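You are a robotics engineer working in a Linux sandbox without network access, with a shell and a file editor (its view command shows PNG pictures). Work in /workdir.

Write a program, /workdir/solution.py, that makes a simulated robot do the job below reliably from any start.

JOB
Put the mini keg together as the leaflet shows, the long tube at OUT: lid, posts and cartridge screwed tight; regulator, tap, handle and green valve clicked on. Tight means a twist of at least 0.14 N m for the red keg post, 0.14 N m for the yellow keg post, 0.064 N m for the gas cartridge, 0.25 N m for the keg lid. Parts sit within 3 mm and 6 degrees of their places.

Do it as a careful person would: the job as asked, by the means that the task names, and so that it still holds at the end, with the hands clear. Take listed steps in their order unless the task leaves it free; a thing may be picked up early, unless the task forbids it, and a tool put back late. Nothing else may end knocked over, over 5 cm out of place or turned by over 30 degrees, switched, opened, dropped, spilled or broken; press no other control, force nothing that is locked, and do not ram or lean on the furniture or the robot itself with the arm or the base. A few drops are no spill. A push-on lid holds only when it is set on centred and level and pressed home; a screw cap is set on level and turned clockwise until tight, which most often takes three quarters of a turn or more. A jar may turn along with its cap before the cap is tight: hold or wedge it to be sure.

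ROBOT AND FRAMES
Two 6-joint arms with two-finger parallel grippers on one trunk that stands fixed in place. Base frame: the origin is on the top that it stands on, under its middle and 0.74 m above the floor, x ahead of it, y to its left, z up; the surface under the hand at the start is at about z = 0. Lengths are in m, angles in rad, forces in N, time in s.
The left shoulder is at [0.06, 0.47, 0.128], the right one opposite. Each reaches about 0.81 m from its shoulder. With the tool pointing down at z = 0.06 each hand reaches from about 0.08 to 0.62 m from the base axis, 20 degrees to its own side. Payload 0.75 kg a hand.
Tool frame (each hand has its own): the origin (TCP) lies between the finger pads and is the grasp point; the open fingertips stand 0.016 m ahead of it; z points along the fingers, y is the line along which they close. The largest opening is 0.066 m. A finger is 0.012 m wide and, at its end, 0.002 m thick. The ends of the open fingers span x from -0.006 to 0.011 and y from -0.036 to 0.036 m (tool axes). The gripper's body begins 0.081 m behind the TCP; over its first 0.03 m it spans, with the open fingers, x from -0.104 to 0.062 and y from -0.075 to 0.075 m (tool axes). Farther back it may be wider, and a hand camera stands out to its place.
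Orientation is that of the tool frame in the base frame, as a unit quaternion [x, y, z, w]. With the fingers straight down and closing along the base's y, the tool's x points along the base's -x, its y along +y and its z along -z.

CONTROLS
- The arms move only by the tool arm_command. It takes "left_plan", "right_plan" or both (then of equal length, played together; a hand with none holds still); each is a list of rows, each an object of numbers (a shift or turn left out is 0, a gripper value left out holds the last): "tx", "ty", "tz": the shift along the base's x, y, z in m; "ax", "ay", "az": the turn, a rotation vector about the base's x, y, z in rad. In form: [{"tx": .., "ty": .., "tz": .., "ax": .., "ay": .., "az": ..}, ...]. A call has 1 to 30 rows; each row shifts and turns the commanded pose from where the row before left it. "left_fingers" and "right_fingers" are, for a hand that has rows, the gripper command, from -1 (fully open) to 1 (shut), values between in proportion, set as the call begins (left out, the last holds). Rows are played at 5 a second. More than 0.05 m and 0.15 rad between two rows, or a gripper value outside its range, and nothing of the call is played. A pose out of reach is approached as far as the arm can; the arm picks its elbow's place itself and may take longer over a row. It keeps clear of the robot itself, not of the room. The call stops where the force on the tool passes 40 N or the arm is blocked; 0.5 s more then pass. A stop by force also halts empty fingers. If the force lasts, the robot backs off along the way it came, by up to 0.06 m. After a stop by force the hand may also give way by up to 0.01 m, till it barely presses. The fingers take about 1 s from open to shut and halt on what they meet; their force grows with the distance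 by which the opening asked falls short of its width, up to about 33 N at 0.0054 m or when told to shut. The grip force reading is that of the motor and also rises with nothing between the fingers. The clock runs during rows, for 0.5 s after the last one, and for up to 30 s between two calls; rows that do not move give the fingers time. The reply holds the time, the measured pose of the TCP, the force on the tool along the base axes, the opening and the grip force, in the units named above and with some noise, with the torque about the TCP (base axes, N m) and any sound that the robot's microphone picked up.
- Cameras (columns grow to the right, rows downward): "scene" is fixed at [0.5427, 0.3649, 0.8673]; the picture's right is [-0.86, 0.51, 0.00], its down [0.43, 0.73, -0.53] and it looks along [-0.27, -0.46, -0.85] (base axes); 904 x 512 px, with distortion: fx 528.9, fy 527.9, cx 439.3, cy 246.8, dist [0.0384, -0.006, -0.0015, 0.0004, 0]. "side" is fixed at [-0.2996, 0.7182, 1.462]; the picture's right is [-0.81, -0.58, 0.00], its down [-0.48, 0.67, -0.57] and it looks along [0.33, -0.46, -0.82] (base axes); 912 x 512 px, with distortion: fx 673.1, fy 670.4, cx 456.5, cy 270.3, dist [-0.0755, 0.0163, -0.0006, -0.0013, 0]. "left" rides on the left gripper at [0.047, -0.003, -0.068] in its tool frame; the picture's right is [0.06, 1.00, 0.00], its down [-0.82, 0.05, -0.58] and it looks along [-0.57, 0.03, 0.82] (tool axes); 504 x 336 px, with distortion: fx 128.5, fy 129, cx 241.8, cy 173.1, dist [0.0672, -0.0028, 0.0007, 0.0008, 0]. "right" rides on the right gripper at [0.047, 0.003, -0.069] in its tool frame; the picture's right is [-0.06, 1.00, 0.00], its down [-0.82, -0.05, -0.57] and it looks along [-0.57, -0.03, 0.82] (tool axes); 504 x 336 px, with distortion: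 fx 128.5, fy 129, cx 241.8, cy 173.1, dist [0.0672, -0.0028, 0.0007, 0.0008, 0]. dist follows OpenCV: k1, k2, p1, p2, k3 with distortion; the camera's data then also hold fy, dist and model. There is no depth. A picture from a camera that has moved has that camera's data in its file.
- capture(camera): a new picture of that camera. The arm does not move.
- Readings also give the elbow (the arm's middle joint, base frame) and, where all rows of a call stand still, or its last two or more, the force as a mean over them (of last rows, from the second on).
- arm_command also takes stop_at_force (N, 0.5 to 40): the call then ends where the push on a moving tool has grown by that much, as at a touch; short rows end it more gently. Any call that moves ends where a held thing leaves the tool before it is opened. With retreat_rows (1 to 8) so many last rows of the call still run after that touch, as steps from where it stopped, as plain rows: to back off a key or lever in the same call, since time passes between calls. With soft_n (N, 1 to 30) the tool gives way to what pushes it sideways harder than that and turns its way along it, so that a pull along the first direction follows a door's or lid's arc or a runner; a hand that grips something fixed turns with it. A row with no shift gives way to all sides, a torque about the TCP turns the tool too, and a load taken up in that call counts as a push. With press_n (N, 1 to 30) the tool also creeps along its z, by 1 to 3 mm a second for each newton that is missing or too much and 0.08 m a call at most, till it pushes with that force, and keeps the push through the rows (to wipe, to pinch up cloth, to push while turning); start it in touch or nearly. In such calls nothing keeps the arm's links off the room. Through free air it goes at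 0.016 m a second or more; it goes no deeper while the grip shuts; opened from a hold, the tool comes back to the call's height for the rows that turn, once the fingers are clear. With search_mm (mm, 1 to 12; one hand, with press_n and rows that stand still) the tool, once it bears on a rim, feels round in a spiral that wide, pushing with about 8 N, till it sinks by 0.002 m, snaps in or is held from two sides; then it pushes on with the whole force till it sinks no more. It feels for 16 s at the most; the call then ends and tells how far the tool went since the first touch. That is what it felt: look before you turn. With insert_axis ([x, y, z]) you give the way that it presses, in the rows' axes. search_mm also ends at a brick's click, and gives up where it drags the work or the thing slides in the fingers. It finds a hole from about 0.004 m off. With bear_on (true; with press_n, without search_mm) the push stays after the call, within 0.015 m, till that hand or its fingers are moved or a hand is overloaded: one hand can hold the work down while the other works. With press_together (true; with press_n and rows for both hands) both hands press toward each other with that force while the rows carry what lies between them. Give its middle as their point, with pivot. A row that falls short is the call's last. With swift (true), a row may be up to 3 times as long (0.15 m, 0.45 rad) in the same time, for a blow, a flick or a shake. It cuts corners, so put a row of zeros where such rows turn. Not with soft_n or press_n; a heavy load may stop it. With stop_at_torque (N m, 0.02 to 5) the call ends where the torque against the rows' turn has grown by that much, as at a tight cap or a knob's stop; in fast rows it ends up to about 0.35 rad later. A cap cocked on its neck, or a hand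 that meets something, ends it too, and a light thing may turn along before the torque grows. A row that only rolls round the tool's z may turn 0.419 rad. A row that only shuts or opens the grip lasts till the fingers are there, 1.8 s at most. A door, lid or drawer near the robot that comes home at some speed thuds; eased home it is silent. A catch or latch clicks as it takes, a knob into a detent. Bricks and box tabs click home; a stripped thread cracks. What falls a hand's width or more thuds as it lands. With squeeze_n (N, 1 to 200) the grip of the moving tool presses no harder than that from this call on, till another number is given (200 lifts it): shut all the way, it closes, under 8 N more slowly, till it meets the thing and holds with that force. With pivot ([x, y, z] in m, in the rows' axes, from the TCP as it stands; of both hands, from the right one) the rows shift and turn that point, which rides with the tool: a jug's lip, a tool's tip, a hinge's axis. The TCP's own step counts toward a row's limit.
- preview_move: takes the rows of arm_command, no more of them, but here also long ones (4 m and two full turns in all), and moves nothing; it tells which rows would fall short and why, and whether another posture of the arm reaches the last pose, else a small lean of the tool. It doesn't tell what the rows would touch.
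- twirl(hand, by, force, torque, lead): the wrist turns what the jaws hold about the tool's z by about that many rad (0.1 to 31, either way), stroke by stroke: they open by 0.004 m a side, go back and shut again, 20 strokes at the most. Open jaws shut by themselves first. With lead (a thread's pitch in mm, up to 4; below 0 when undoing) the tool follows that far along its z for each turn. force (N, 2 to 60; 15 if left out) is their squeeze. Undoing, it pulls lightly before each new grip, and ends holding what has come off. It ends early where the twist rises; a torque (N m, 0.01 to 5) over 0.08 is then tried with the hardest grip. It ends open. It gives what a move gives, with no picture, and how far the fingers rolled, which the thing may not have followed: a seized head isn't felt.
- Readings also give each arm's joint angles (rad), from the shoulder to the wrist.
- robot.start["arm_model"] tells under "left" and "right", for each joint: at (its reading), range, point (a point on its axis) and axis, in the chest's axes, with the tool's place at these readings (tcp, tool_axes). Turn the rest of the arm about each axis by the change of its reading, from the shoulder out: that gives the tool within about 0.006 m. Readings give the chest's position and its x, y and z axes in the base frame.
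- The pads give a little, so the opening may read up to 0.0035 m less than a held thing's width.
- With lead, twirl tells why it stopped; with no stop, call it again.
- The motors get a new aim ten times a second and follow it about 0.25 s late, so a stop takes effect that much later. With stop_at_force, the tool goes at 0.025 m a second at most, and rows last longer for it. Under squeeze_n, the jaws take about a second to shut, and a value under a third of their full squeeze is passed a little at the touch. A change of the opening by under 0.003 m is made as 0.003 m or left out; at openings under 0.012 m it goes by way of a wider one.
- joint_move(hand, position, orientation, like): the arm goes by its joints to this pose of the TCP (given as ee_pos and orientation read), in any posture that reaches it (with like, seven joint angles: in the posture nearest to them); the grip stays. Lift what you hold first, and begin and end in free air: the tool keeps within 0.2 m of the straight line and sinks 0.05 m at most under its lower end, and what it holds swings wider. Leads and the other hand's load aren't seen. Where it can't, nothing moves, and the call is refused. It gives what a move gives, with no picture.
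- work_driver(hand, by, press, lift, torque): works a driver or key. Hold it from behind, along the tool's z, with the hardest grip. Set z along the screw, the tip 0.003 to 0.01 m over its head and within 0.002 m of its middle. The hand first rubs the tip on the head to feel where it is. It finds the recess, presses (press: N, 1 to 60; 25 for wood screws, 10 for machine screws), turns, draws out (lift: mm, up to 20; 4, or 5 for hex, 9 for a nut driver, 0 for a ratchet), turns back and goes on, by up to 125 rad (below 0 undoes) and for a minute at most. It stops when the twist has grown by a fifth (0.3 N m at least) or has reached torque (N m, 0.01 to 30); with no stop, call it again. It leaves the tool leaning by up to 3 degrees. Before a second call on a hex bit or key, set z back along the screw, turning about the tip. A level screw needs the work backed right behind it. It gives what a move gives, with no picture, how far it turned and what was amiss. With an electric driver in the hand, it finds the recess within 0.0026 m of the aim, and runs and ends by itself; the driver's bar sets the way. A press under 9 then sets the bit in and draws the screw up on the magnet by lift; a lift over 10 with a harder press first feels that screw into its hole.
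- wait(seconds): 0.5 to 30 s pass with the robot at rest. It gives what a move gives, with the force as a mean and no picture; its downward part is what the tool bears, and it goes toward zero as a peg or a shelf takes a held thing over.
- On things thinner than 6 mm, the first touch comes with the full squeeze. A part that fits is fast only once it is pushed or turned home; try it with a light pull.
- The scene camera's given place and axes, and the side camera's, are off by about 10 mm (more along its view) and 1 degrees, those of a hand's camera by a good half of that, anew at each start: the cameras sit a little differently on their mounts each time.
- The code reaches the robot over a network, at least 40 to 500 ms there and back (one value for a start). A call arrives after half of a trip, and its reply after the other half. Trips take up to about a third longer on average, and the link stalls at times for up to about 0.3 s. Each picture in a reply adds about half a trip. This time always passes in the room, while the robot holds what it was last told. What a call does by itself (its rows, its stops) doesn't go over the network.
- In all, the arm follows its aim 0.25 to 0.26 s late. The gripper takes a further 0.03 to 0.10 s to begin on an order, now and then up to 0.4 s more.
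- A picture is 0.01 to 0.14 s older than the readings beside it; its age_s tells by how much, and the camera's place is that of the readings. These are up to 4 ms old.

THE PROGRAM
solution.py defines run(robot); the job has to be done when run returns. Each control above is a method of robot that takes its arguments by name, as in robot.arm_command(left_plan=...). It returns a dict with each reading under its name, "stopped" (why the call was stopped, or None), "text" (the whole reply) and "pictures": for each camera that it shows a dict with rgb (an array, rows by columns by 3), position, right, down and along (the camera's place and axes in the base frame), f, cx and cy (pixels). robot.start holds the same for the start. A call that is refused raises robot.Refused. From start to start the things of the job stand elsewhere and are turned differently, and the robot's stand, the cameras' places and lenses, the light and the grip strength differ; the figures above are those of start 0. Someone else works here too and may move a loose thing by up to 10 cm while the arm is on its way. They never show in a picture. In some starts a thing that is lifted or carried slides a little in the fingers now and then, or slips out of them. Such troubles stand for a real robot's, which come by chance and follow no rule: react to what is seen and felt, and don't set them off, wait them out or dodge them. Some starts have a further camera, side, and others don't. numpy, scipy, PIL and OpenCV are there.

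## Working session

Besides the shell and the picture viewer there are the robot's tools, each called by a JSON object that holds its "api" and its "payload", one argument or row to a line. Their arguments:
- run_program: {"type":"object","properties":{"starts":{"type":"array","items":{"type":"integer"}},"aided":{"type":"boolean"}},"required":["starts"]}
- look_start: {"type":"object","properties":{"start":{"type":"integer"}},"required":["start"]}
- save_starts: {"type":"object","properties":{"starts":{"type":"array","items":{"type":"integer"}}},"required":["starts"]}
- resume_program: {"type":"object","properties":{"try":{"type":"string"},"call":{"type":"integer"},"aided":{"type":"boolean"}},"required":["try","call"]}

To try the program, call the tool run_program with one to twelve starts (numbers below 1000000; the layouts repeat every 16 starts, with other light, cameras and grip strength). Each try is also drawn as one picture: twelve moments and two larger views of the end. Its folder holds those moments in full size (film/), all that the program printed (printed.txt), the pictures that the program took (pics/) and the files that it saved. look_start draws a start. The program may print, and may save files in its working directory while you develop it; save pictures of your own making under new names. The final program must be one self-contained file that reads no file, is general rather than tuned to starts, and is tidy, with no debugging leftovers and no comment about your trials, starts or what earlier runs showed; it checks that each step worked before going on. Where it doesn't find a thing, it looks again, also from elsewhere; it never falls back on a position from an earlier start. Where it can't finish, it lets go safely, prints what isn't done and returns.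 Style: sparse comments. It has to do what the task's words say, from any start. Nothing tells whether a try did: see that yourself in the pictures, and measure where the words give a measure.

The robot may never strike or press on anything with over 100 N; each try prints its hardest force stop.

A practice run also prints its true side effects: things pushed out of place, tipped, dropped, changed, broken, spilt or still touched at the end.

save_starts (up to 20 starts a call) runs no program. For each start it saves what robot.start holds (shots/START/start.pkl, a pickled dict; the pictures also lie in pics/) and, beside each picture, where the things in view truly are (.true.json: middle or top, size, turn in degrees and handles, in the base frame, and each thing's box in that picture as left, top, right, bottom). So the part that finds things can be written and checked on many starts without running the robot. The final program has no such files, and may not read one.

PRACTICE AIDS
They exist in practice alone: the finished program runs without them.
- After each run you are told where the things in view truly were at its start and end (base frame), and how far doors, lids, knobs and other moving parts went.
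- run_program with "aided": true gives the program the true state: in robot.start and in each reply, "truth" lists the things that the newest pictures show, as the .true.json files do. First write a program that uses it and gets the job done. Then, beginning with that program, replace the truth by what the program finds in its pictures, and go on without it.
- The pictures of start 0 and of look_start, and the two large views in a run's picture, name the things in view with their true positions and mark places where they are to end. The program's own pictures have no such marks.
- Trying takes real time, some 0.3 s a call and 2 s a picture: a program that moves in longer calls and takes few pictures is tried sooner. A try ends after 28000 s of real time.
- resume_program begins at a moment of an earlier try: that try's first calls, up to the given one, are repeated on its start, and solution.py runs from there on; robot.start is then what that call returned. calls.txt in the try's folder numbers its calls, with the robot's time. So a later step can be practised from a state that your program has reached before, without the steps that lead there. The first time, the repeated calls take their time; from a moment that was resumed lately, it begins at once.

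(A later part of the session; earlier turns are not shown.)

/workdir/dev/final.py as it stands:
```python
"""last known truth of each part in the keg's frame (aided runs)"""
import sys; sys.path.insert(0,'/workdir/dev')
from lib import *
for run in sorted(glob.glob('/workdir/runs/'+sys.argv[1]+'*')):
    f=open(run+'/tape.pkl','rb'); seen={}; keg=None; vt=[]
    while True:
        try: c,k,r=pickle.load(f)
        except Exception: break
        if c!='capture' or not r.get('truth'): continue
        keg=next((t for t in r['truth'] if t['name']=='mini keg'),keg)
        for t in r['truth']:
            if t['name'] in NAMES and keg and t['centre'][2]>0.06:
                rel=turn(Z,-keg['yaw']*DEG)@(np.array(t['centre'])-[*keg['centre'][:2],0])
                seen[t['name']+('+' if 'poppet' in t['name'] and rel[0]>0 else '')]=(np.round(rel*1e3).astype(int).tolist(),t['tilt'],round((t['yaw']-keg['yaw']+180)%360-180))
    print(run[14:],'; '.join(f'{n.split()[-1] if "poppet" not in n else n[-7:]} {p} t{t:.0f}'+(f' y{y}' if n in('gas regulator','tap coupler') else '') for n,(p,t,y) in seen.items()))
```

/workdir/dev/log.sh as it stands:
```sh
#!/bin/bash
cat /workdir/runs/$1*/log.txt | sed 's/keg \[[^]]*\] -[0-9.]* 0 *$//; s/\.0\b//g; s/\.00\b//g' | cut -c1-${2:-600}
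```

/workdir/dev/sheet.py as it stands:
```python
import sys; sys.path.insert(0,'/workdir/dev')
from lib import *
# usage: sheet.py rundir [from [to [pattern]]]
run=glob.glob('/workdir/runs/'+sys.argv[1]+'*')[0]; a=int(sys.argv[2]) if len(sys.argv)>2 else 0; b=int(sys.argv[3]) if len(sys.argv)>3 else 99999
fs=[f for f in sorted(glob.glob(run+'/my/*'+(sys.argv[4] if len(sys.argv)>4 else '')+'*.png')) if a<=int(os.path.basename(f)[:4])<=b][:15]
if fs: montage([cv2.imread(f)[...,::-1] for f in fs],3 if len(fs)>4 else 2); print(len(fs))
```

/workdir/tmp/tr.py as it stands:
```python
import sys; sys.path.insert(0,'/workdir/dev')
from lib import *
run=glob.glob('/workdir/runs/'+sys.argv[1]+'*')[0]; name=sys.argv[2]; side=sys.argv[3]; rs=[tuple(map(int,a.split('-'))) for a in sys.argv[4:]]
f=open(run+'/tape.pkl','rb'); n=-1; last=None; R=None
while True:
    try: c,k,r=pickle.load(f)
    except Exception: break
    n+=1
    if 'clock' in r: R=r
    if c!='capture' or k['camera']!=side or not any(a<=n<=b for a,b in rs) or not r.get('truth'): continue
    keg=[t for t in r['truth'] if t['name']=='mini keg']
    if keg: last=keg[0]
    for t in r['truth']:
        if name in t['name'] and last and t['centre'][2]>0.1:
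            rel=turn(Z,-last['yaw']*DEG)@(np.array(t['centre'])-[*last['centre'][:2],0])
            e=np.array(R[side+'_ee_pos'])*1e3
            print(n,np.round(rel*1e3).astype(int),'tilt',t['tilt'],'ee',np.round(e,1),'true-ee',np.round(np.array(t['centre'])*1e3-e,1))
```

{"api": "run_program", "payload": {
  "starts": [64,65,66,67,68,69],
  "aided": true
}}

```text
start 64: the program ran to its end; ended at 2565 s after 1198 calls; force stops 0; side effects: none; picture: runs/048_start64/film.png
truly, at the start (base frame, m): mini keg middle [0.326, -0.062, 0.063], turned -90.0 degrees; short dip tube middle [0.519, 0.19, 0.018], turned -118.0 degrees; long dip tube middle [0.419, 0.212, 0.057], turned -100.0 degrees; poppet valve middle [0.361, 0.274, 0.013], turned -21.0 degrees; poppet valve middle [0.138, 0.19, 0.013], turned 131.0 degrees; lid gasket middle [0.328, -0.399, 0.003], turned 13.0 degrees; keg lid middle [0.258, -0.274, 0.007], turned 99.0 degrees; relief valve middle [0.459, -0.069, 0.009], turned 28.0 degrees; red keg post middle [0.312, 0.104, 0.013], turned -96.0 degrees; yellow keg post middle [0.283, -0.196, 0.013], turned 162.0 degrees; gas regulator middle [0.173, 0.004, 0.014], turned 138.0 degrees; tap coupler middle [0.175, -0.093, 0.01], turned -13.0 degrees; tap handle middle [0.356, -0.291, 0.011], turned -148.0 degrees; gas cartridge middle [0.253, 0.101, 0.036], turned -80.0 degrees; pear brew jar middle [0.432, 0.582, 0.061], turned -90.0 degrees; red plug middle [0.381, 0.481, 0.007], turned -180.0 degrees
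truly, at the end (base frame, m): mini keg middle [0.326, -0.062, 0.063], turned -90.0 degrees; short dip tube middle [0.325, -0.004, 0.108], turned -135.0 degrees; long dip tube middle [0.326, -0.121, 0.073], turned -55.0 degrees; lid gasket middle [0.326, -0.063, 0.115], turned -92.0 degrees; keg lid middle [0.326, -0.062, 0.125], turned 97.0 degrees; relief valve middle [0.326, -0.062, 0.136], turned -58.0 degrees; red keg post middle [0.325, -0.004, 0.129], turned 72.0 degrees; yellow keg post middle [0.326, -0.12, 0.129], turned -122.0 degrees; gas regulator middle [0.322, -0.005, 0.152], turned -88.0 degrees; tap coupler middle [0.309, -0.121, 0.149], turned -89.0 degrees; tap handle middle [0.326, -0.12, 0.183], turned -42.0 degrees; gas cartridge middle [0.325, -0.004, 0.191], turned -69.0 degrees; white lead middle [0.329, 0.384, 0.003]; white plug middle [0.309, 0.481, 0.006], turned 180.0 degrees; white plug middle [0.349, 0.481, 0.006], turned -180.0 degrees; red plug middle [0.381, 0.481, 0.007], turned -180.0 degrees
  [stop] 306 arm_command stopped in row 6 (right hand): the torque grew by the amount asked; the commanded pose is now the measured one
  [stop] 363 arm_command stopped in row 1 (right hand): the force on the tool changed by as much as was asked; the commanded pose now lies on the row's line, as far along as the tool got

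start 65: the program ran to its end; ended at 1941 s after 1142 calls; force stops 0; side effects: none; picture: runs/048_start65/film.png
truly, at the start (base frame, m): mini keg middle [0.416, -0.153, 0.063], turned -97.0 degrees; short dip tube middle [0.435, 0.191, 0.018], turned 60.0 degrees; long dip tube middle [0.455, 0.121, 0.057], turned -88.0 degrees; poppet valve middle [0.391, 0.016, 0.013], turned 36.0 degrees; poppet valve middle [0.236, -0.015, 0.013], turned -91.0 degrees; lid gasket middle [0.25, -0.453, 0.003], turned 3.0 degrees; keg lid middle [0.427, -0.377, 0.007], turned -68.0 degrees; relief valve middle [0.236, -0.357, 0.009], turned 27.0 degrees; red keg post middle [0.332, 0.032, 0.013], turned -79.0 degrees; yellow keg post middle [0.264, -0.262, 0.013], turned 52.0 degrees; gas regulator middle [0.144, -0.169, 0.014], turned 154.0 degrees; tap coupler middle [0.487, -0.52, 0.01], turned 20.0 degrees; tap handle middle [0.268, -0.125, 0.011], turned -136.0 degrees; gas cartridge middle [0.325, 0.113, 0.036], turned -60.0 degrees; pear brew jar middle [0.482, 0.482, 0.061], turned -90.0 degrees; berry brew jar middle [0.482, 0.6, 0.061], turned -90.0 degrees
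truly, at the end (base frame, m): mini keg middle [0.414, -0.152, 0.063], turned -96.0 degrees; short dip tube middle [0.42, -0.095, 0.108], turned 121.0 degrees; poppet valve middle [0.42, -0.095, 0.132], turned 31.0 degrees; poppet valve middle [0.409, -0.21, 0.132], turned -127.0 degrees; lid gasket middle [0.414, -0.152, 0.115], turned -140.0 degrees; keg lid middle [0.414, -0.152, 0.125], turned -32.0 degrees; relief valve middle [0.414, -0.152, 0.137], turned -53.0 degrees; red keg post middle [0.42, -0.095, 0.129], turned 129.0 degrees; yellow keg post middle [0.409, -0.21, 0.129], turned -41.0 degrees; gas regulator middle [0.416, -0.094, 0.152], turned -96.0 degrees; tap coupler middle [0.391, -0.21, 0.149], turned -91.0 degrees; tap handle middle [0.409, -0.21, 0.183], turned -52.0 degrees; gas cartridge middle [0.42, -0.095, 0.191], turned -79.0 degrees; pear brew jar middle [0.482, 0.482, 0.061], turned -90.0 degrees; white plug middle [0.359, 0.381, 0.006], turned -180.0 degrees; white plug middle [0.399, 0.381, 0.006], turned -180.0 degrees
  [stop] 312 arm_command stopped in row 6 (right hand): the torque grew by the amount asked; the commanded pose is now the measured one
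  [stop] 364 arm_command stopped in row 3 (right hand): it sank and bears again, or is held from two sides; the commanded pose is now the measured one
  [stop] 666 arm_command stopped in row 6 (right hand): the torque grew by the amount asked; the commanded pose is now the measured one
  [stop] 819 arm_command stopped in row 6 (right hand): the held thing left the tool; the commanded pose is now the measured one

start 66: the program ran to its end; ended at 2201 s after 1183 calls; force stops 0; side effects: none; picture: runs/048_start66/film.png
truly, at the start (base frame, m): mini keg middle [0.327, -0.052, 0.063], turned -87.0 degrees; short dip tube middle [0.402, 0.2, 0.022], turned -95.0 degrees; long dip tube middle [0.405, 0.236, 0.057], turned -95.0 degrees; poppet valve middle [0.484, 0.227, 0.013], turned -59.0 degrees; poppet valve middle [0.417, 0.299, 0.013], turned -62.0 degrees; lid gasket middle [0.131, -0.066, 0.003], turned 152.0 degrees; keg lid middle [0.212, -0.377, 0.007], turned 72.0 degrees; relief valve middle [0.165, -0.061, 0.01], turned 6.0 degrees; red keg post middle [0.314, 0.124, 0.013], turned -9.0 degrees; yellow keg post middle [0.218, -0.297, 0.013], turned -42.0 degrees; gas regulator middle [0.286, 0.196, 0.014], turned 42.0 degrees; tap coupler middle [0.448, -0.326, 0.01], turned 19.0 degrees; tap handle middle [0.181, -0.199, 0.011], turned -108.0 degrees; gas cartridge middle [0.11, 0.173, 0.009], turned 35.0 degrees; cartridge block middle [0.218, 0.15, 0.015], turned -90.0 degrees; tube block middle [0.4, 0.182, 0.011], turned -95.0 degrees
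truly, at the end (base frame, m): mini keg middle [0.325, -0.061, 0.063], turned -88.0 degrees; short dip tube middle [0.322, -0.003, 0.108], turned 93.0 degrees; long dip tube middle [0.327, -0.119, 0.073], turned 158.0 degrees; poppet valve middle [0.327, -0.119, 0.132], turned -13.0 degrees; poppet valve middle [0.322, -0.003, 0.132], turned 121.0 degrees; lid gasket middle [0.324, -0.06, 0.115], turned 139.0 degrees; keg lid middle [0.325, -0.061, 0.125], turned -143.0 degrees; relief valve middle [0.325, -0.061, 0.136], turned -91.0 degrees; red keg post middle [0.322, -0.003, 0.129], turned 46.0 degrees; yellow keg post middle [0.327, -0.119, 0.129], turned -41.0 degrees; gas regulator middle [0.319, -0.003, 0.152], turned -86.0 degrees; tap coupler middle [0.309, -0.119, 0.149], turned -90.0 degrees; tap handle middle [0.327, -0.119, 0.183], turned 167.0 degrees; gas cartridge middle [0.322, -0.003, 0.191], turned 170.0 degrees; white plug middle [0.309, 0.481, 0.006], turned 180.0 degrees; white plug middle [0.349, 0.481, 0.006], turned -180.0 degrees
  [stop] 316 arm_command stopped in row 5 (right hand): the torque grew by the amount asked; the commanded pose is now the measured one
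  [stop] 363 arm_command stopped in row 3 (right hand): it sank and bears again, or is held from two sides; the commanded pose is now the measured one

start 67: the program ran to its end; ended at 3049 s after 1980 calls; force stops 0; side effects: none; picture: runs/048_start67/film.png
truly, at the start (base frame, m): mini keg middle [0.317, -0.113, 0.063], turned -94.0 degrees; short dip tube middle [0.28, 0.11, 0.018], turned 163.0 degrees; long dip tube middle [0.432, 0.136, 0.057], turned -103.0 degrees; poppet valve middle [0.466, -0.128, 0.013], turned -83.0 degrees; poppet valve middle [0.186, -0.099, 0.013], turned 108.0 degrees; lid gasket middle [0.206, -0.301, 0.003], turned 92.0 degrees; keg lid middle [0.16, -0.206, 0.007], turned 101.0 degrees; relief valve middle [0.457, -0.027, 0.009], turned 93.0 degrees; red keg post middle [0.226, 0.022, 0.013], turned -103.0 degrees; yellow keg post middle [0.226, -0.238, 0.017], turned -84.0 degrees; gas regulator middle [0.308, 0.17, 0.014], turned 111.0 degrees; tap coupler middle [0.384, -0.427, 0.01], turned 64.0 degrees; tap handle middle [0.307, -0.278, 0.011], turned -15.0 degrees; gas cartridge middle [0.13, 0.068, 0.009], turned -84.0 degrees; pear brew jar middle [0.432, 0.532, 0.061], turned -90.0 degrees; red plug middle [0.381, 0.431, 0.007], turned -180.0 degrees
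truly, at the end (base frame, m): mini keg middle [0.318, -0.112, 0.063], turned -94.0 degrees; short dip tube middle [0.321, -0.054, 0.108], turned 132.0 degrees; long dip tube middle [0.314, -0.17, 0.073], turned -33.0 degrees; lid gasket middle [0.318, -0.113, 0.115], turned 107.0 degrees; keg lid middle [0.318, -0.112, 0.125], turned 84.0 degrees; relief valve middle [0.318, -0.112, 0.136], turned 147.0 degrees; red keg post middle [0.322, -0.054, 0.129], turned 142.0 degrees; yellow keg post middle [0.314, -0.17, 0.129], turned -88.0 degrees; gas regulator middle [0.318, -0.054, 0.152], turned -93.0 degrees; tap coupler middle [0.296, -0.17, 0.149], turned -88.0 degrees; tap handle middle [0.314, -0.17, 0.183], turned -123.0 degrees; gas cartridge middle [0.322, -0.054, 0.191], turned -41.0 degrees; pear brew jar middle [0.432, 0.532, 0.061], turned -90.0 degrees; white plug middle [0.309, 0.431, 0.006], turned 180.0 degrees; white plug middle [0.349, 0.431, 0.006], turned -180.0 degrees; red plug middle [0.381, 0.431, 0.007], turned -180.0 degrees
  [stop] 318 arm_command stopped in row 5 (right hand): the torque grew by the amount asked; the commanded pose is now the measured one
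  [stop] 321 arm_command stopped in row 4 (right hand): the torque grew by the amount asked; the commanded pose is now the measured one
  [stop] 379 arm_command stopped in row 3 (left hand): it sank and bears again, or is held from two sides; the commanded pose is now the measured one

start 68: the program ran to its end; ended at 3076 s after 1641 calls; force stops 0; side effects: none; picture: runs/048_start68/film.png
truly, at the start (base frame, m): mini keg middle [0.275, -0.119, 0.063], turned -89.0 degrees; short dip tube middle [0.265, 0.059, 0.018], turned 92.0 degrees; long dip tube middle [0.422, 0.062, 0.057], turned -94.0 degrees; poppet valve middle [0.348, 0.068, 0.013], turned 28.0 degrees; poppet valve middle [0.355, -0.274, 0.013], turned 34.0 degrees; lid gasket middle [0.419, -0.117, 0.003], turned -6.0 degrees; keg lid middle [0.276, -0.36, 0.007], turned 94.0 degrees; relief valve middle [0.471, -0.145, 0.009], turned -13.0 degrees; red keg post middle [0.287, 0.012, 0.017], turned -77.0 degrees; yellow keg post middle [0.129, -0.141, 0.013], turned -153.0 degrees; gas regulator middle [0.537, 0.115, 0.014], turned -112.0 degrees; tap coupler middle [0.173, -0.357, 0.01], turned -161.0 degrees; tap handle middle [0.296, -0.453, 0.011], turned 177.0 degrees; gas cartridge middle [0.128, -0.037, 0.009], turned 179.0 degrees; pear brew jar middle [0.432, 0.532, 0.061], turned -90.0 degrees; red plug middle [0.381, 0.431, 0.007], turned -180.0 degrees
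truly, at the end (base frame, m): mini keg middle [0.273, -0.124, 0.063], turned -86.0 degrees; short dip tube middle [0.27, -0.066, 0.108], turned 89.0 degrees; long dip tube middle [0.277, -0.182, 0.073], turned -84.0 degrees; poppet valve middle [0.27, -0.066, 0.132], turned 21.0 degrees; poppet valve middle [0.277, -0.182, 0.132], turned 52.0 degrees; lid gasket middle [0.273, -0.124, 0.115], turned 81.0 degrees; keg lid middle [0.273, -0.124, 0.125], turned -81.0 degrees; relief valve middle [0.273, -0.124, 0.137], turned 140.0 degrees; red keg post middle [0.27, -0.066, 0.129], turned -53.0 degrees; yellow keg post middle [0.277, -0.182, 0.129], turned -25.0 degrees; gas regulator middle [0.266, -0.066, 0.152], turned -88.0 degrees; tap coupler middle [0.26, -0.182, 0.149], turned -88.0 degrees; tap handle middle [0.277, -0.182, 0.183], turned -132.0 degrees; gas cartridge middle [0.27, -0.066, 0.191], turned -47.0 degrees; pear brew jar middle [0.432, 0.532, 0.061], turned -90.0 degrees; white plug middle [0.309, 0.431, 0.006], turned -180.0 degrees
  [stop] 310 arm_command stopped in row 5 (right hand): the torque grew by the amount asked; the commanded pose is now the measured one
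  [stop] 363 arm_command stopped in row 1 (right hand): the force on the tool changed by as much as was asked; the commanded pose now lies on the row's line, as far along as the tool got

start 69: the program ran to its end; ended at 2196 s after 1215 calls; force stops 0; side effects: none; picture: runs/048_start69/film.png
truly, at the start (base frame, m): mini keg middle [0.29, -0.089, 0.063], turned -89.0 degrees; short dip tube middle [0.46, 0.174, 0.018], turned 94.0 degrees; long dip tube middle [0.398, 0.198, 0.057], turned -93.0 degrees; poppet valve middle [0.149, 0.125, 0.013], turned 27.0 degrees; poppet valve middle [0.471, 0.05, 0.013], turned -68.0 degrees; lid gasket middle [0.108, -0.062, 0.003], turned 71.0 degrees; keg lid middle [0.359, -0.278, 0.007], turned -23.0 degrees; relief valve middle [0.33, -0.394, 0.009], turned 99.0 degrees; red keg post middle [0.308, 0.065, 0.013], turned -126.0 degrees; yellow keg post middle [0.14, -0.176, 0.013], turned -102.0 degrees; gas regulator middle [0.228, 0.071, 0.014], turned -120.0 degrees; tap coupler middle [0.182, -0.318, 0.01], turned -8.0 degrees; tap handle middle [0.443, -0.097, 0.011], turned -3.0 degrees; gas cartridge middle [0.153, 0.051, 0.036], turned -123.0 degrees; cartridge block middle [0.153, 0.051, 0.015], turned -123.0 degrees; tube block middle [0.395, 0.144, 0.011], turned -93.0 degrees
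truly, at the end (base frame, m): mini keg middle [0.291, -0.091, 0.063], turned -91.0 degrees; short dip tube middle [0.292, -0.033, 0.108], turned -46.0 degrees; long dip tube middle [0.29, -0.149, 0.073], turned 119.0 degrees; poppet valve middle [0.292, -0.033, 0.132], turned 26.0 degrees; poppet valve middle [0.29, -0.149, 0.132], turned -52.0 degrees; lid gasket middle [0.291, -0.091, 0.115], turned -44.0 degrees; keg lid middle [0.291, -0.091, 0.125], turned -13.0 degrees; relief valve middle [0.291, -0.091, 0.136], turned 78.0 degrees; red keg post middle [0.292, -0.033, 0.129], turned 40.0 degrees; yellow keg post middle [0.29, -0.149, 0.129], turned -24.0 degrees; gas regulator middle [0.288, -0.033, 0.152], turned -90.0 degrees; tap coupler middle [0.273, -0.15, 0.149], turned -85.0 degrees; tap handle middle [0.29, -0.149, 0.183], turned -100.0 degrees; gas cartridge middle [0.292, -0.033, 0.191], turned -148.0 degrees; white plug middle [0.309, 0.481, 0.006], turned -180.0 degrees; white plug middle [0.349, 0.481, 0.006], turned -180.0 degrees
  [stop] 200 arm_command stopped in row 7 (right hand): the held thing left the tool; the commanded pose is now the measured one
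  [stop] 308 arm_command stopped in row 6 (right hand): the torque grew by the amount asked; the commanded pose is now the measured one
  [stop] 348 arm_command stopped in row 1 (right hand): the force on the tool changed by as much as was asked; the commanded pose now lies on the row's line, as far along as the tool got
```

```bash
cd /workdir; python dev/brief.py 048; python dev/final.py 048
```

```text
048_start64  #174| gask r2.2 +14.7 s0.76 #216| lid r0.3 S1 +5.5 s0.49 T4,8,S81@2.07 #313| valv rinf > valv r1.6 +4.4 #371| sho l0.2 +21.9 s0.25 x0.21 #417| lon l2.9 +90.5 s0.24 x0.19 #468| popp l0.7 +1.9 s0.23 x0.24 #506| popp r1.0 +2.1 s0.38 x0.26 #550| red l8.4 > red l1.3 +6.0 s0.62 T5,24,25@3.08 #703| yel r1.7 S1 +5.8 s0.48 T5,24,29@3.00 #837| regu l18.9 > regu r2.7 +4.5 #896| tap r2.4 -13.2 -14.8 +6.3 #969| cart r0.3 +4.1 s0.66 T11,17,18@3.00 #1124| hand r1.6 -10.7 -11.1 +2.5 #1192|
048_start65  #174| gask r2.3 +13.8 s0.75 #220| lid r0.3 +4.8 s0.58 T6,8,S74@2.02 #319| valv r9.2 > valv r1.6 +2.8 #369| sho l2.0 +23.5 s0.27 x0.23 #407| lon r2.7 +93.1 s0.19 x0.29 #459| popp r0.6 +1.5 s0.23 x0.24 #498| popp r0.3 S1 +2.9 s0.21 x0.22 #537| red r3.4 +5.2 s0.66 T21,6,S42@3.13 #672| yel r6.2 +5.8 s0.46 T21,28,39@3.08 #809| regu r6.3 !!819:stopped in row 6 (right hand): the held thing left the tool;!! regu r7.0 > regu r0.4 +6.1 #893| tap r4.1 +6.4 #936| cart r0.3 +2.8 s0.74 T7,12,22@3.10 #1080| hand r4.6 S4 S2 -11.0 S2 +2.2 #1135|
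048_start66  #177| gask r2.3 +13.9 s0.72 #218| lid r0.4 +5.4 s0.50 T10,24,S77@2.06 #323| valv r4.5 !!325:the green valve is not where it was!! valv r2.0 +1.7 #368| sho l0.2 +22.0 s0.19 x0.20 #417| lon l2.8 -103.1 -100.2 +91.8 s0.20 x0.16 #494| popp l0.6 +1.3 s0.27 x0.19 #543| popp l2.0 +1.2 s0.52 x0.20 #590| red l1.3 -11.4 +6.6 s0.57 T14,28,42@3.04 #731| yel r1.2 +6.7 s0.57 T17,27,46@3.04 #861| regu l17.5 > regu l0.6 +6.8 #921| tap r1.7 S2 S5 S6 -14.9 S6 +7.0 #974| cart l2.1 +3.8 s0.70 T8,18,19@3.00 #1136| hand r3.8 +1.5 #1177|
048_start67  #176| gask r2.2 +14.6 s0.72 #219| lid r0.3 +5.6 s0.49 TS49,22,S90@2.07 #327| valv rinf > valv l1.8 S2 S2 +6.5 #389| sho r0.1 +23.5 s0.18 x0.17 #433| lon r2.5 +92.1 s0.22 x0.21 #482| popp r0.4 +2.5 s0.23 x0.24 #527| popp r0.8 +2.3 s0.24 x0.30 #574| red l4.0 -14.8 -12.8 -13.2 +5.9 s0.64 T12,21,47@3.02 #728| yel r0.0 +6.4 s0.61 T16,31,27@3.04 #855| regu l19.0 > regu r3.7 +6.4 #919| tap r1.5 -13.8 -13.7 -15.6 -14.3 -14.8 -14.9 -14.8 -14.9 -15.5 -14.4 -14.7 -14.3 -14.5 -14.4 -14.4 -13.9 !!1170:the tap does not go in!! -13.1 -14.4 -14.6 -14.3 -14.1 -13.5 -12.5 -15.0 -13.9 -13.9 -14.6 -14.4 -14.6 -14.6 -13.9 -13.6 !!1415:the tap does not go in!! tap r16.8 > S4 S5 tap r0.1 +5.8 #1492| cart r3.6 -6.3 -8.0 S2 -5.6 -8.5 -8.2 -8.5 -8.4 -8.6 -8.8 -8.6 -8.5 -8.4 -8.4 -8.4 -8.5 -8.0 !!1750:the cartridge does not go in!! -8.4 -8.4 -8.3 +2.8 s0.59 T9,15,23@3.00 #1918| hand r1.2 -10.2 +2.8 #1972|
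048_start68  #173| gask r3.0 +13.1 s0.73 #211| lid r0.3 +5.4 S1 s0.46 T4,28,S69@2.06 #317| valv rinf > valv r1.6 +4.6 #371| sho r0.0 +22.7 s0.19 x0.17 #417| lon r0.8 -105.3 -104.6 -105.1 +92.7 s0.20 x0.20 #506| popp r0.4 +2.6 s0.23 x0.26 #553| popp r0.3 +2.1 s0.29 x0.29 #597| red l0.4 -10.8 S2 +5.6 s0.66 T17,26,32@3.08 #734| yel r1.9 +6.3 s0.64 T16,25,33@3.07 #857| regu rinf > regu r4.6 +7.0 #917| tap r2.2 S2 -22.1 -21.0 -21.2 -21.0 -21.0 -21.6 -21.0 -21.6 -21.3 -21.1 -21.1 -19.2 -20.3 -20.7 -20.7 -20.6 !!1178:the tap does not go in!! -21.1 -20.8 -20.7 -20.9 -21.2 -20.4 -20.8 -20.7 -20.6 -20.9 -20.9 -21.2 -20.6 -20.5 -20.8 -20.7 !!1408:the tap does not go in!! S1 tap r1.6 S3 S3 +6.6 #1465| cart r5.1 S3 +3.2 s0.67 T7,16,17@3.04 #1591| hand r0.9 +2.8 #1632|
048_start69  #180| gask r2.2 !!200:stopped in row 7 (right hand): the held thing left the tool;!! s0.61 #216| lid r0.3 +5.5 s0.54 T7,22,S72@2.10 #315| valv r1.7 +5.6 #358| sho l0.3 -34.7 -34.3 -34.3 +26.3 s0.22 x0.14 #459| lon l3.0 +93.3 s0.21 x0.16 #506| popp r0.4 +2.6 s0.23 x0.34 #549| popp r0.9 +1.4 s0.39 x0.23 #592| red l5.8 +6.0 s0.62 T10,24,28@3.04 #721| yel r3.6 +6.1 s0.59 T22,35,26@3.04 #858| regu l22.0 > regu r2.7 +6.3 #916| tap r4.0 -17.5 +6.9 +7.3 +7.3 #1020| cart r0.1 +3.3 s0.69 T1,11,13@3.04 #1144| hand rinf > hand r1.0 +4.4 #1208|
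048_start64 gasket [1, 0, 115] t0; lid [0, 0, 125] t0; valve [0, 0, 136] t0; tube [-58, -1, 108] t0; tube [59, 0, 73] t0; t valve [-57, -1, 132] t0;  valve+ [59, 0, 132] t0; post [-58, -1, 129] t0; post [58, 0, 129] t0; regulator [-57, -4, 152] t0 y2; coupler [59, -17, 149] t0 y1; cartridge [-58, -1, 191] t0; handle [59, 2, 200] t3
048_start65 gasket [0, 0, 115] t0; lid [0, 0, 125] t0; valve [0, 0, 137] t1; tube [-57, 0, 108] t0; tube [58, 1, 73] t0; t valve [-57, 0, 132] t0;  valve+ [58, 1, 132] t0; post [-57, 0, 129] t0; post [58, 1, 129] t0; regulator [-58, -4, 152] t0 y0; coupler [60, -17, 149] t0 y5; cartridge [-57, 0, 191] t0; handle [57, 1, 200] t1
048_start66 gasket [-1, -1, 115] t0; lid [0, 0, 125] t0; valve [0, 0, 136] t0; tube [-58, -1, 108] t0; tube [58, 0, 73] t0; t valve [-58, -1, 132] t0;  valve+ [58, 0, 132] t0; post [-58, -1, 129] t0; post [58, 0, 129] t0; regulator [-58, -4, 152] t0 y2; coupler [57, -18, 149] t0 y-2; cartridge [-58, -1, 191] t0; handle [58, -2, 201] t1
048_start67 gasket [1, 0, 115] t0; lid [0, 0, 125] t0; valve [0, 0, 136] t0; tube [-58, -1, 108] t0; tube [58, 0, 73] t0; t valve [-58, -1, 132] t0;  valve+ [58, 0, 132] t0; post [-58, 0, 129] t0; post [58, 0, 129] t0; regulator [-58, -4, 152] t0 y1; coupler [59, -18, 149] t0 y6; cartridge [-58, -1, 191] t0; handle [59, -1, 199] t2
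048_start68 gasket [0, 0, 115] t0; lid [0, 0, 125] t0; valve [0, 0, 137] t0; tube [-58, 1, 108] t0; tube [58, 0, 73] t0; t valve [-58, 1, 132] t0;  valve+ [58, 0, 132] t0; post [-58, 1, 129] t0; post [58, 0, 129] t0; regulator [-58, -3, 152] t0 y-2; coupler [57, -17, 149] t0 y-2; cartridge [-58, 1, 191] t0; handle [57, 1, 204] t0
048_start69 gasket [0, 0, 115] t0; lid [0, 0, 125] t0; valve [0, 0, 136] t0; tube [-58, 0, 108] t0; tube [58, 0, 73] t0; t valve [-58, 0, 132] t0;  valve+ [58, 0, 132] t0; post [-58, 0, 129] t0; post [58, 0, 129] t0; regulator [-58, -4, 152] t0 y1; coupler [59, -17, 149] t0 y6; cartridge [-58, 0, 191] t0; handle [57, 0, 201] t1
```

```bash
cd /workdir && bash dev/log.sh 048_start68 170 | awk '$1>=917 && $1<=1010' | grep -v " keg "; python tmp/tr.py 048_start68 coupler right 925-1010; python dev/sheet.py 048_start68 917 990
```

```text
 917 SAVED 10 t 1880.50
 917 ==== tap right cost 2.25 lean 52.50 depth 13.50 at [0 -0 11] yaw 0
 921 fit 0.53 [1 -2 -1.8 0.2 -0.3 1.3]
 923 fit 0.48 [-0 0.4 -0.2 0.1 0.2 15.9]
 925 fit 0.49 [-0.1 0 -0.5 -0.4 -0.4 5.9]
 928 close [0.8 -1.6 -1.3 0.1 1.7 -3.3]
 929 shut 28.30 30 32.70
 931 load 1 0.32 [0.9 -0.2 -0.4 -6.5 11 11.1] slid 0.56 [2.8 -0.2 -1.5 9.1 136.8 32.5] 27.40
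 931 SLID 2.10
 932 watch 4.68 [-13 73.6 130] 105.98
 935 load 2 0.35 [1.8 -0.1 -1.4 54.7 71.1 38.8] slid 0.44 [5.3 0.1 -4.5 11.1 309.8 17.6] 26.90
 938 load 2 0.36 [1.3 0 -0.3 -0.4 84.5 13.5] slid 0.46 [6.3 -0.1 -4.5 30.4 266 24.2] 26.90
 948 try [0 0] from [5.5 -4.9 22.2] to [6 -4.5 22.1] mouth 17.50 [-1.1 -4.1 10.6] False
 952 load 2 0.40 [2.1 0 -0.6 2.5 104.1 13.8] slid 0.48 [5.8 -0 -4.3 41.1 236.2 24.8] 26.90
 952 upright 4.01
 960 try [0 0] from [-0.9 -0.4 21] to [-0.7 -0.3 21] mouth 17.50 [-3.7 -0.8 11.2] False
 965 load 2 0.35 [1.7 0 -0.6 -0.4 81.6 12.9] slid 0.45 [6.1 0 -4.4 34.3 236.1 24.6] 26.90
 972 try [0.2 0] from [0.5 0.3 21.3] to [0.5 0.3 21.2] mouth 17.50 [0.1 2.6 8.8] False
 977 load 2 0.34 [1.8 -0 -0.5 -2.2 90.9 11] slid 0.45 [6.2 0.1 -4.5 32.5 237.9 21.4] 26.90
 984 try [0 0] from [-0.3 0.8 21.1] to [0 1.8 21] mouth 17.50 [-4 -4.3 11] False
 988 load 2 0.35 [1.6 0.2 -0.4 -7.3 82.6 13] slid 0.45 [6 -0 -4.4 38.6 230.4 28.2] 26.90
 995 try [0 -0.2] from [0.6 -0.1 21.1] to [0.6 0.1 21] mouth 17.50 [0.1 -4.5 10.3] False
1000 load 2 0.33 [1.9 -0.1 -0.9 18.5 84 19.7] slid 0.44 [6.1 0.1 -4.3 29.4 240.1 17.1] 26.90
1000 upright 3.02
935 [ 57 -18 183] tilt 6 ee [ 276.4 -187.3  182.2] true-ee [-18.4   9.3   0.8]
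938 [ 57 -19 173] tilt 10 ee [ 275.4 -185.9  171.6] true-ee [-18.4   7.9   1.4]
952 [ 66 -11 169] tilt 10 ee [ 283.3 -194.9  168.5] true-ee [-18.3   7.9   0.5]
965 [ 64 -17 170] tilt 7 ee [ 277.1 -194.4  168.9] true-ee [-18.1   9.4   1.1]
977 [ 63 -18 170] tilt 8 ee [ 275.7 -193.4  169.3] true-ee [-17.7   9.4   0.7]
988 [ 60 -16 169] tilt 8 ee [ 278.1 -190.5  168.7] true-ee [-18.1   9.5   0.3]
1000 [ 62 -20 170] tilt 9 ee [ 274.  -192.4  169.6] true-ee [-18.    9.4   0.4]
15
```

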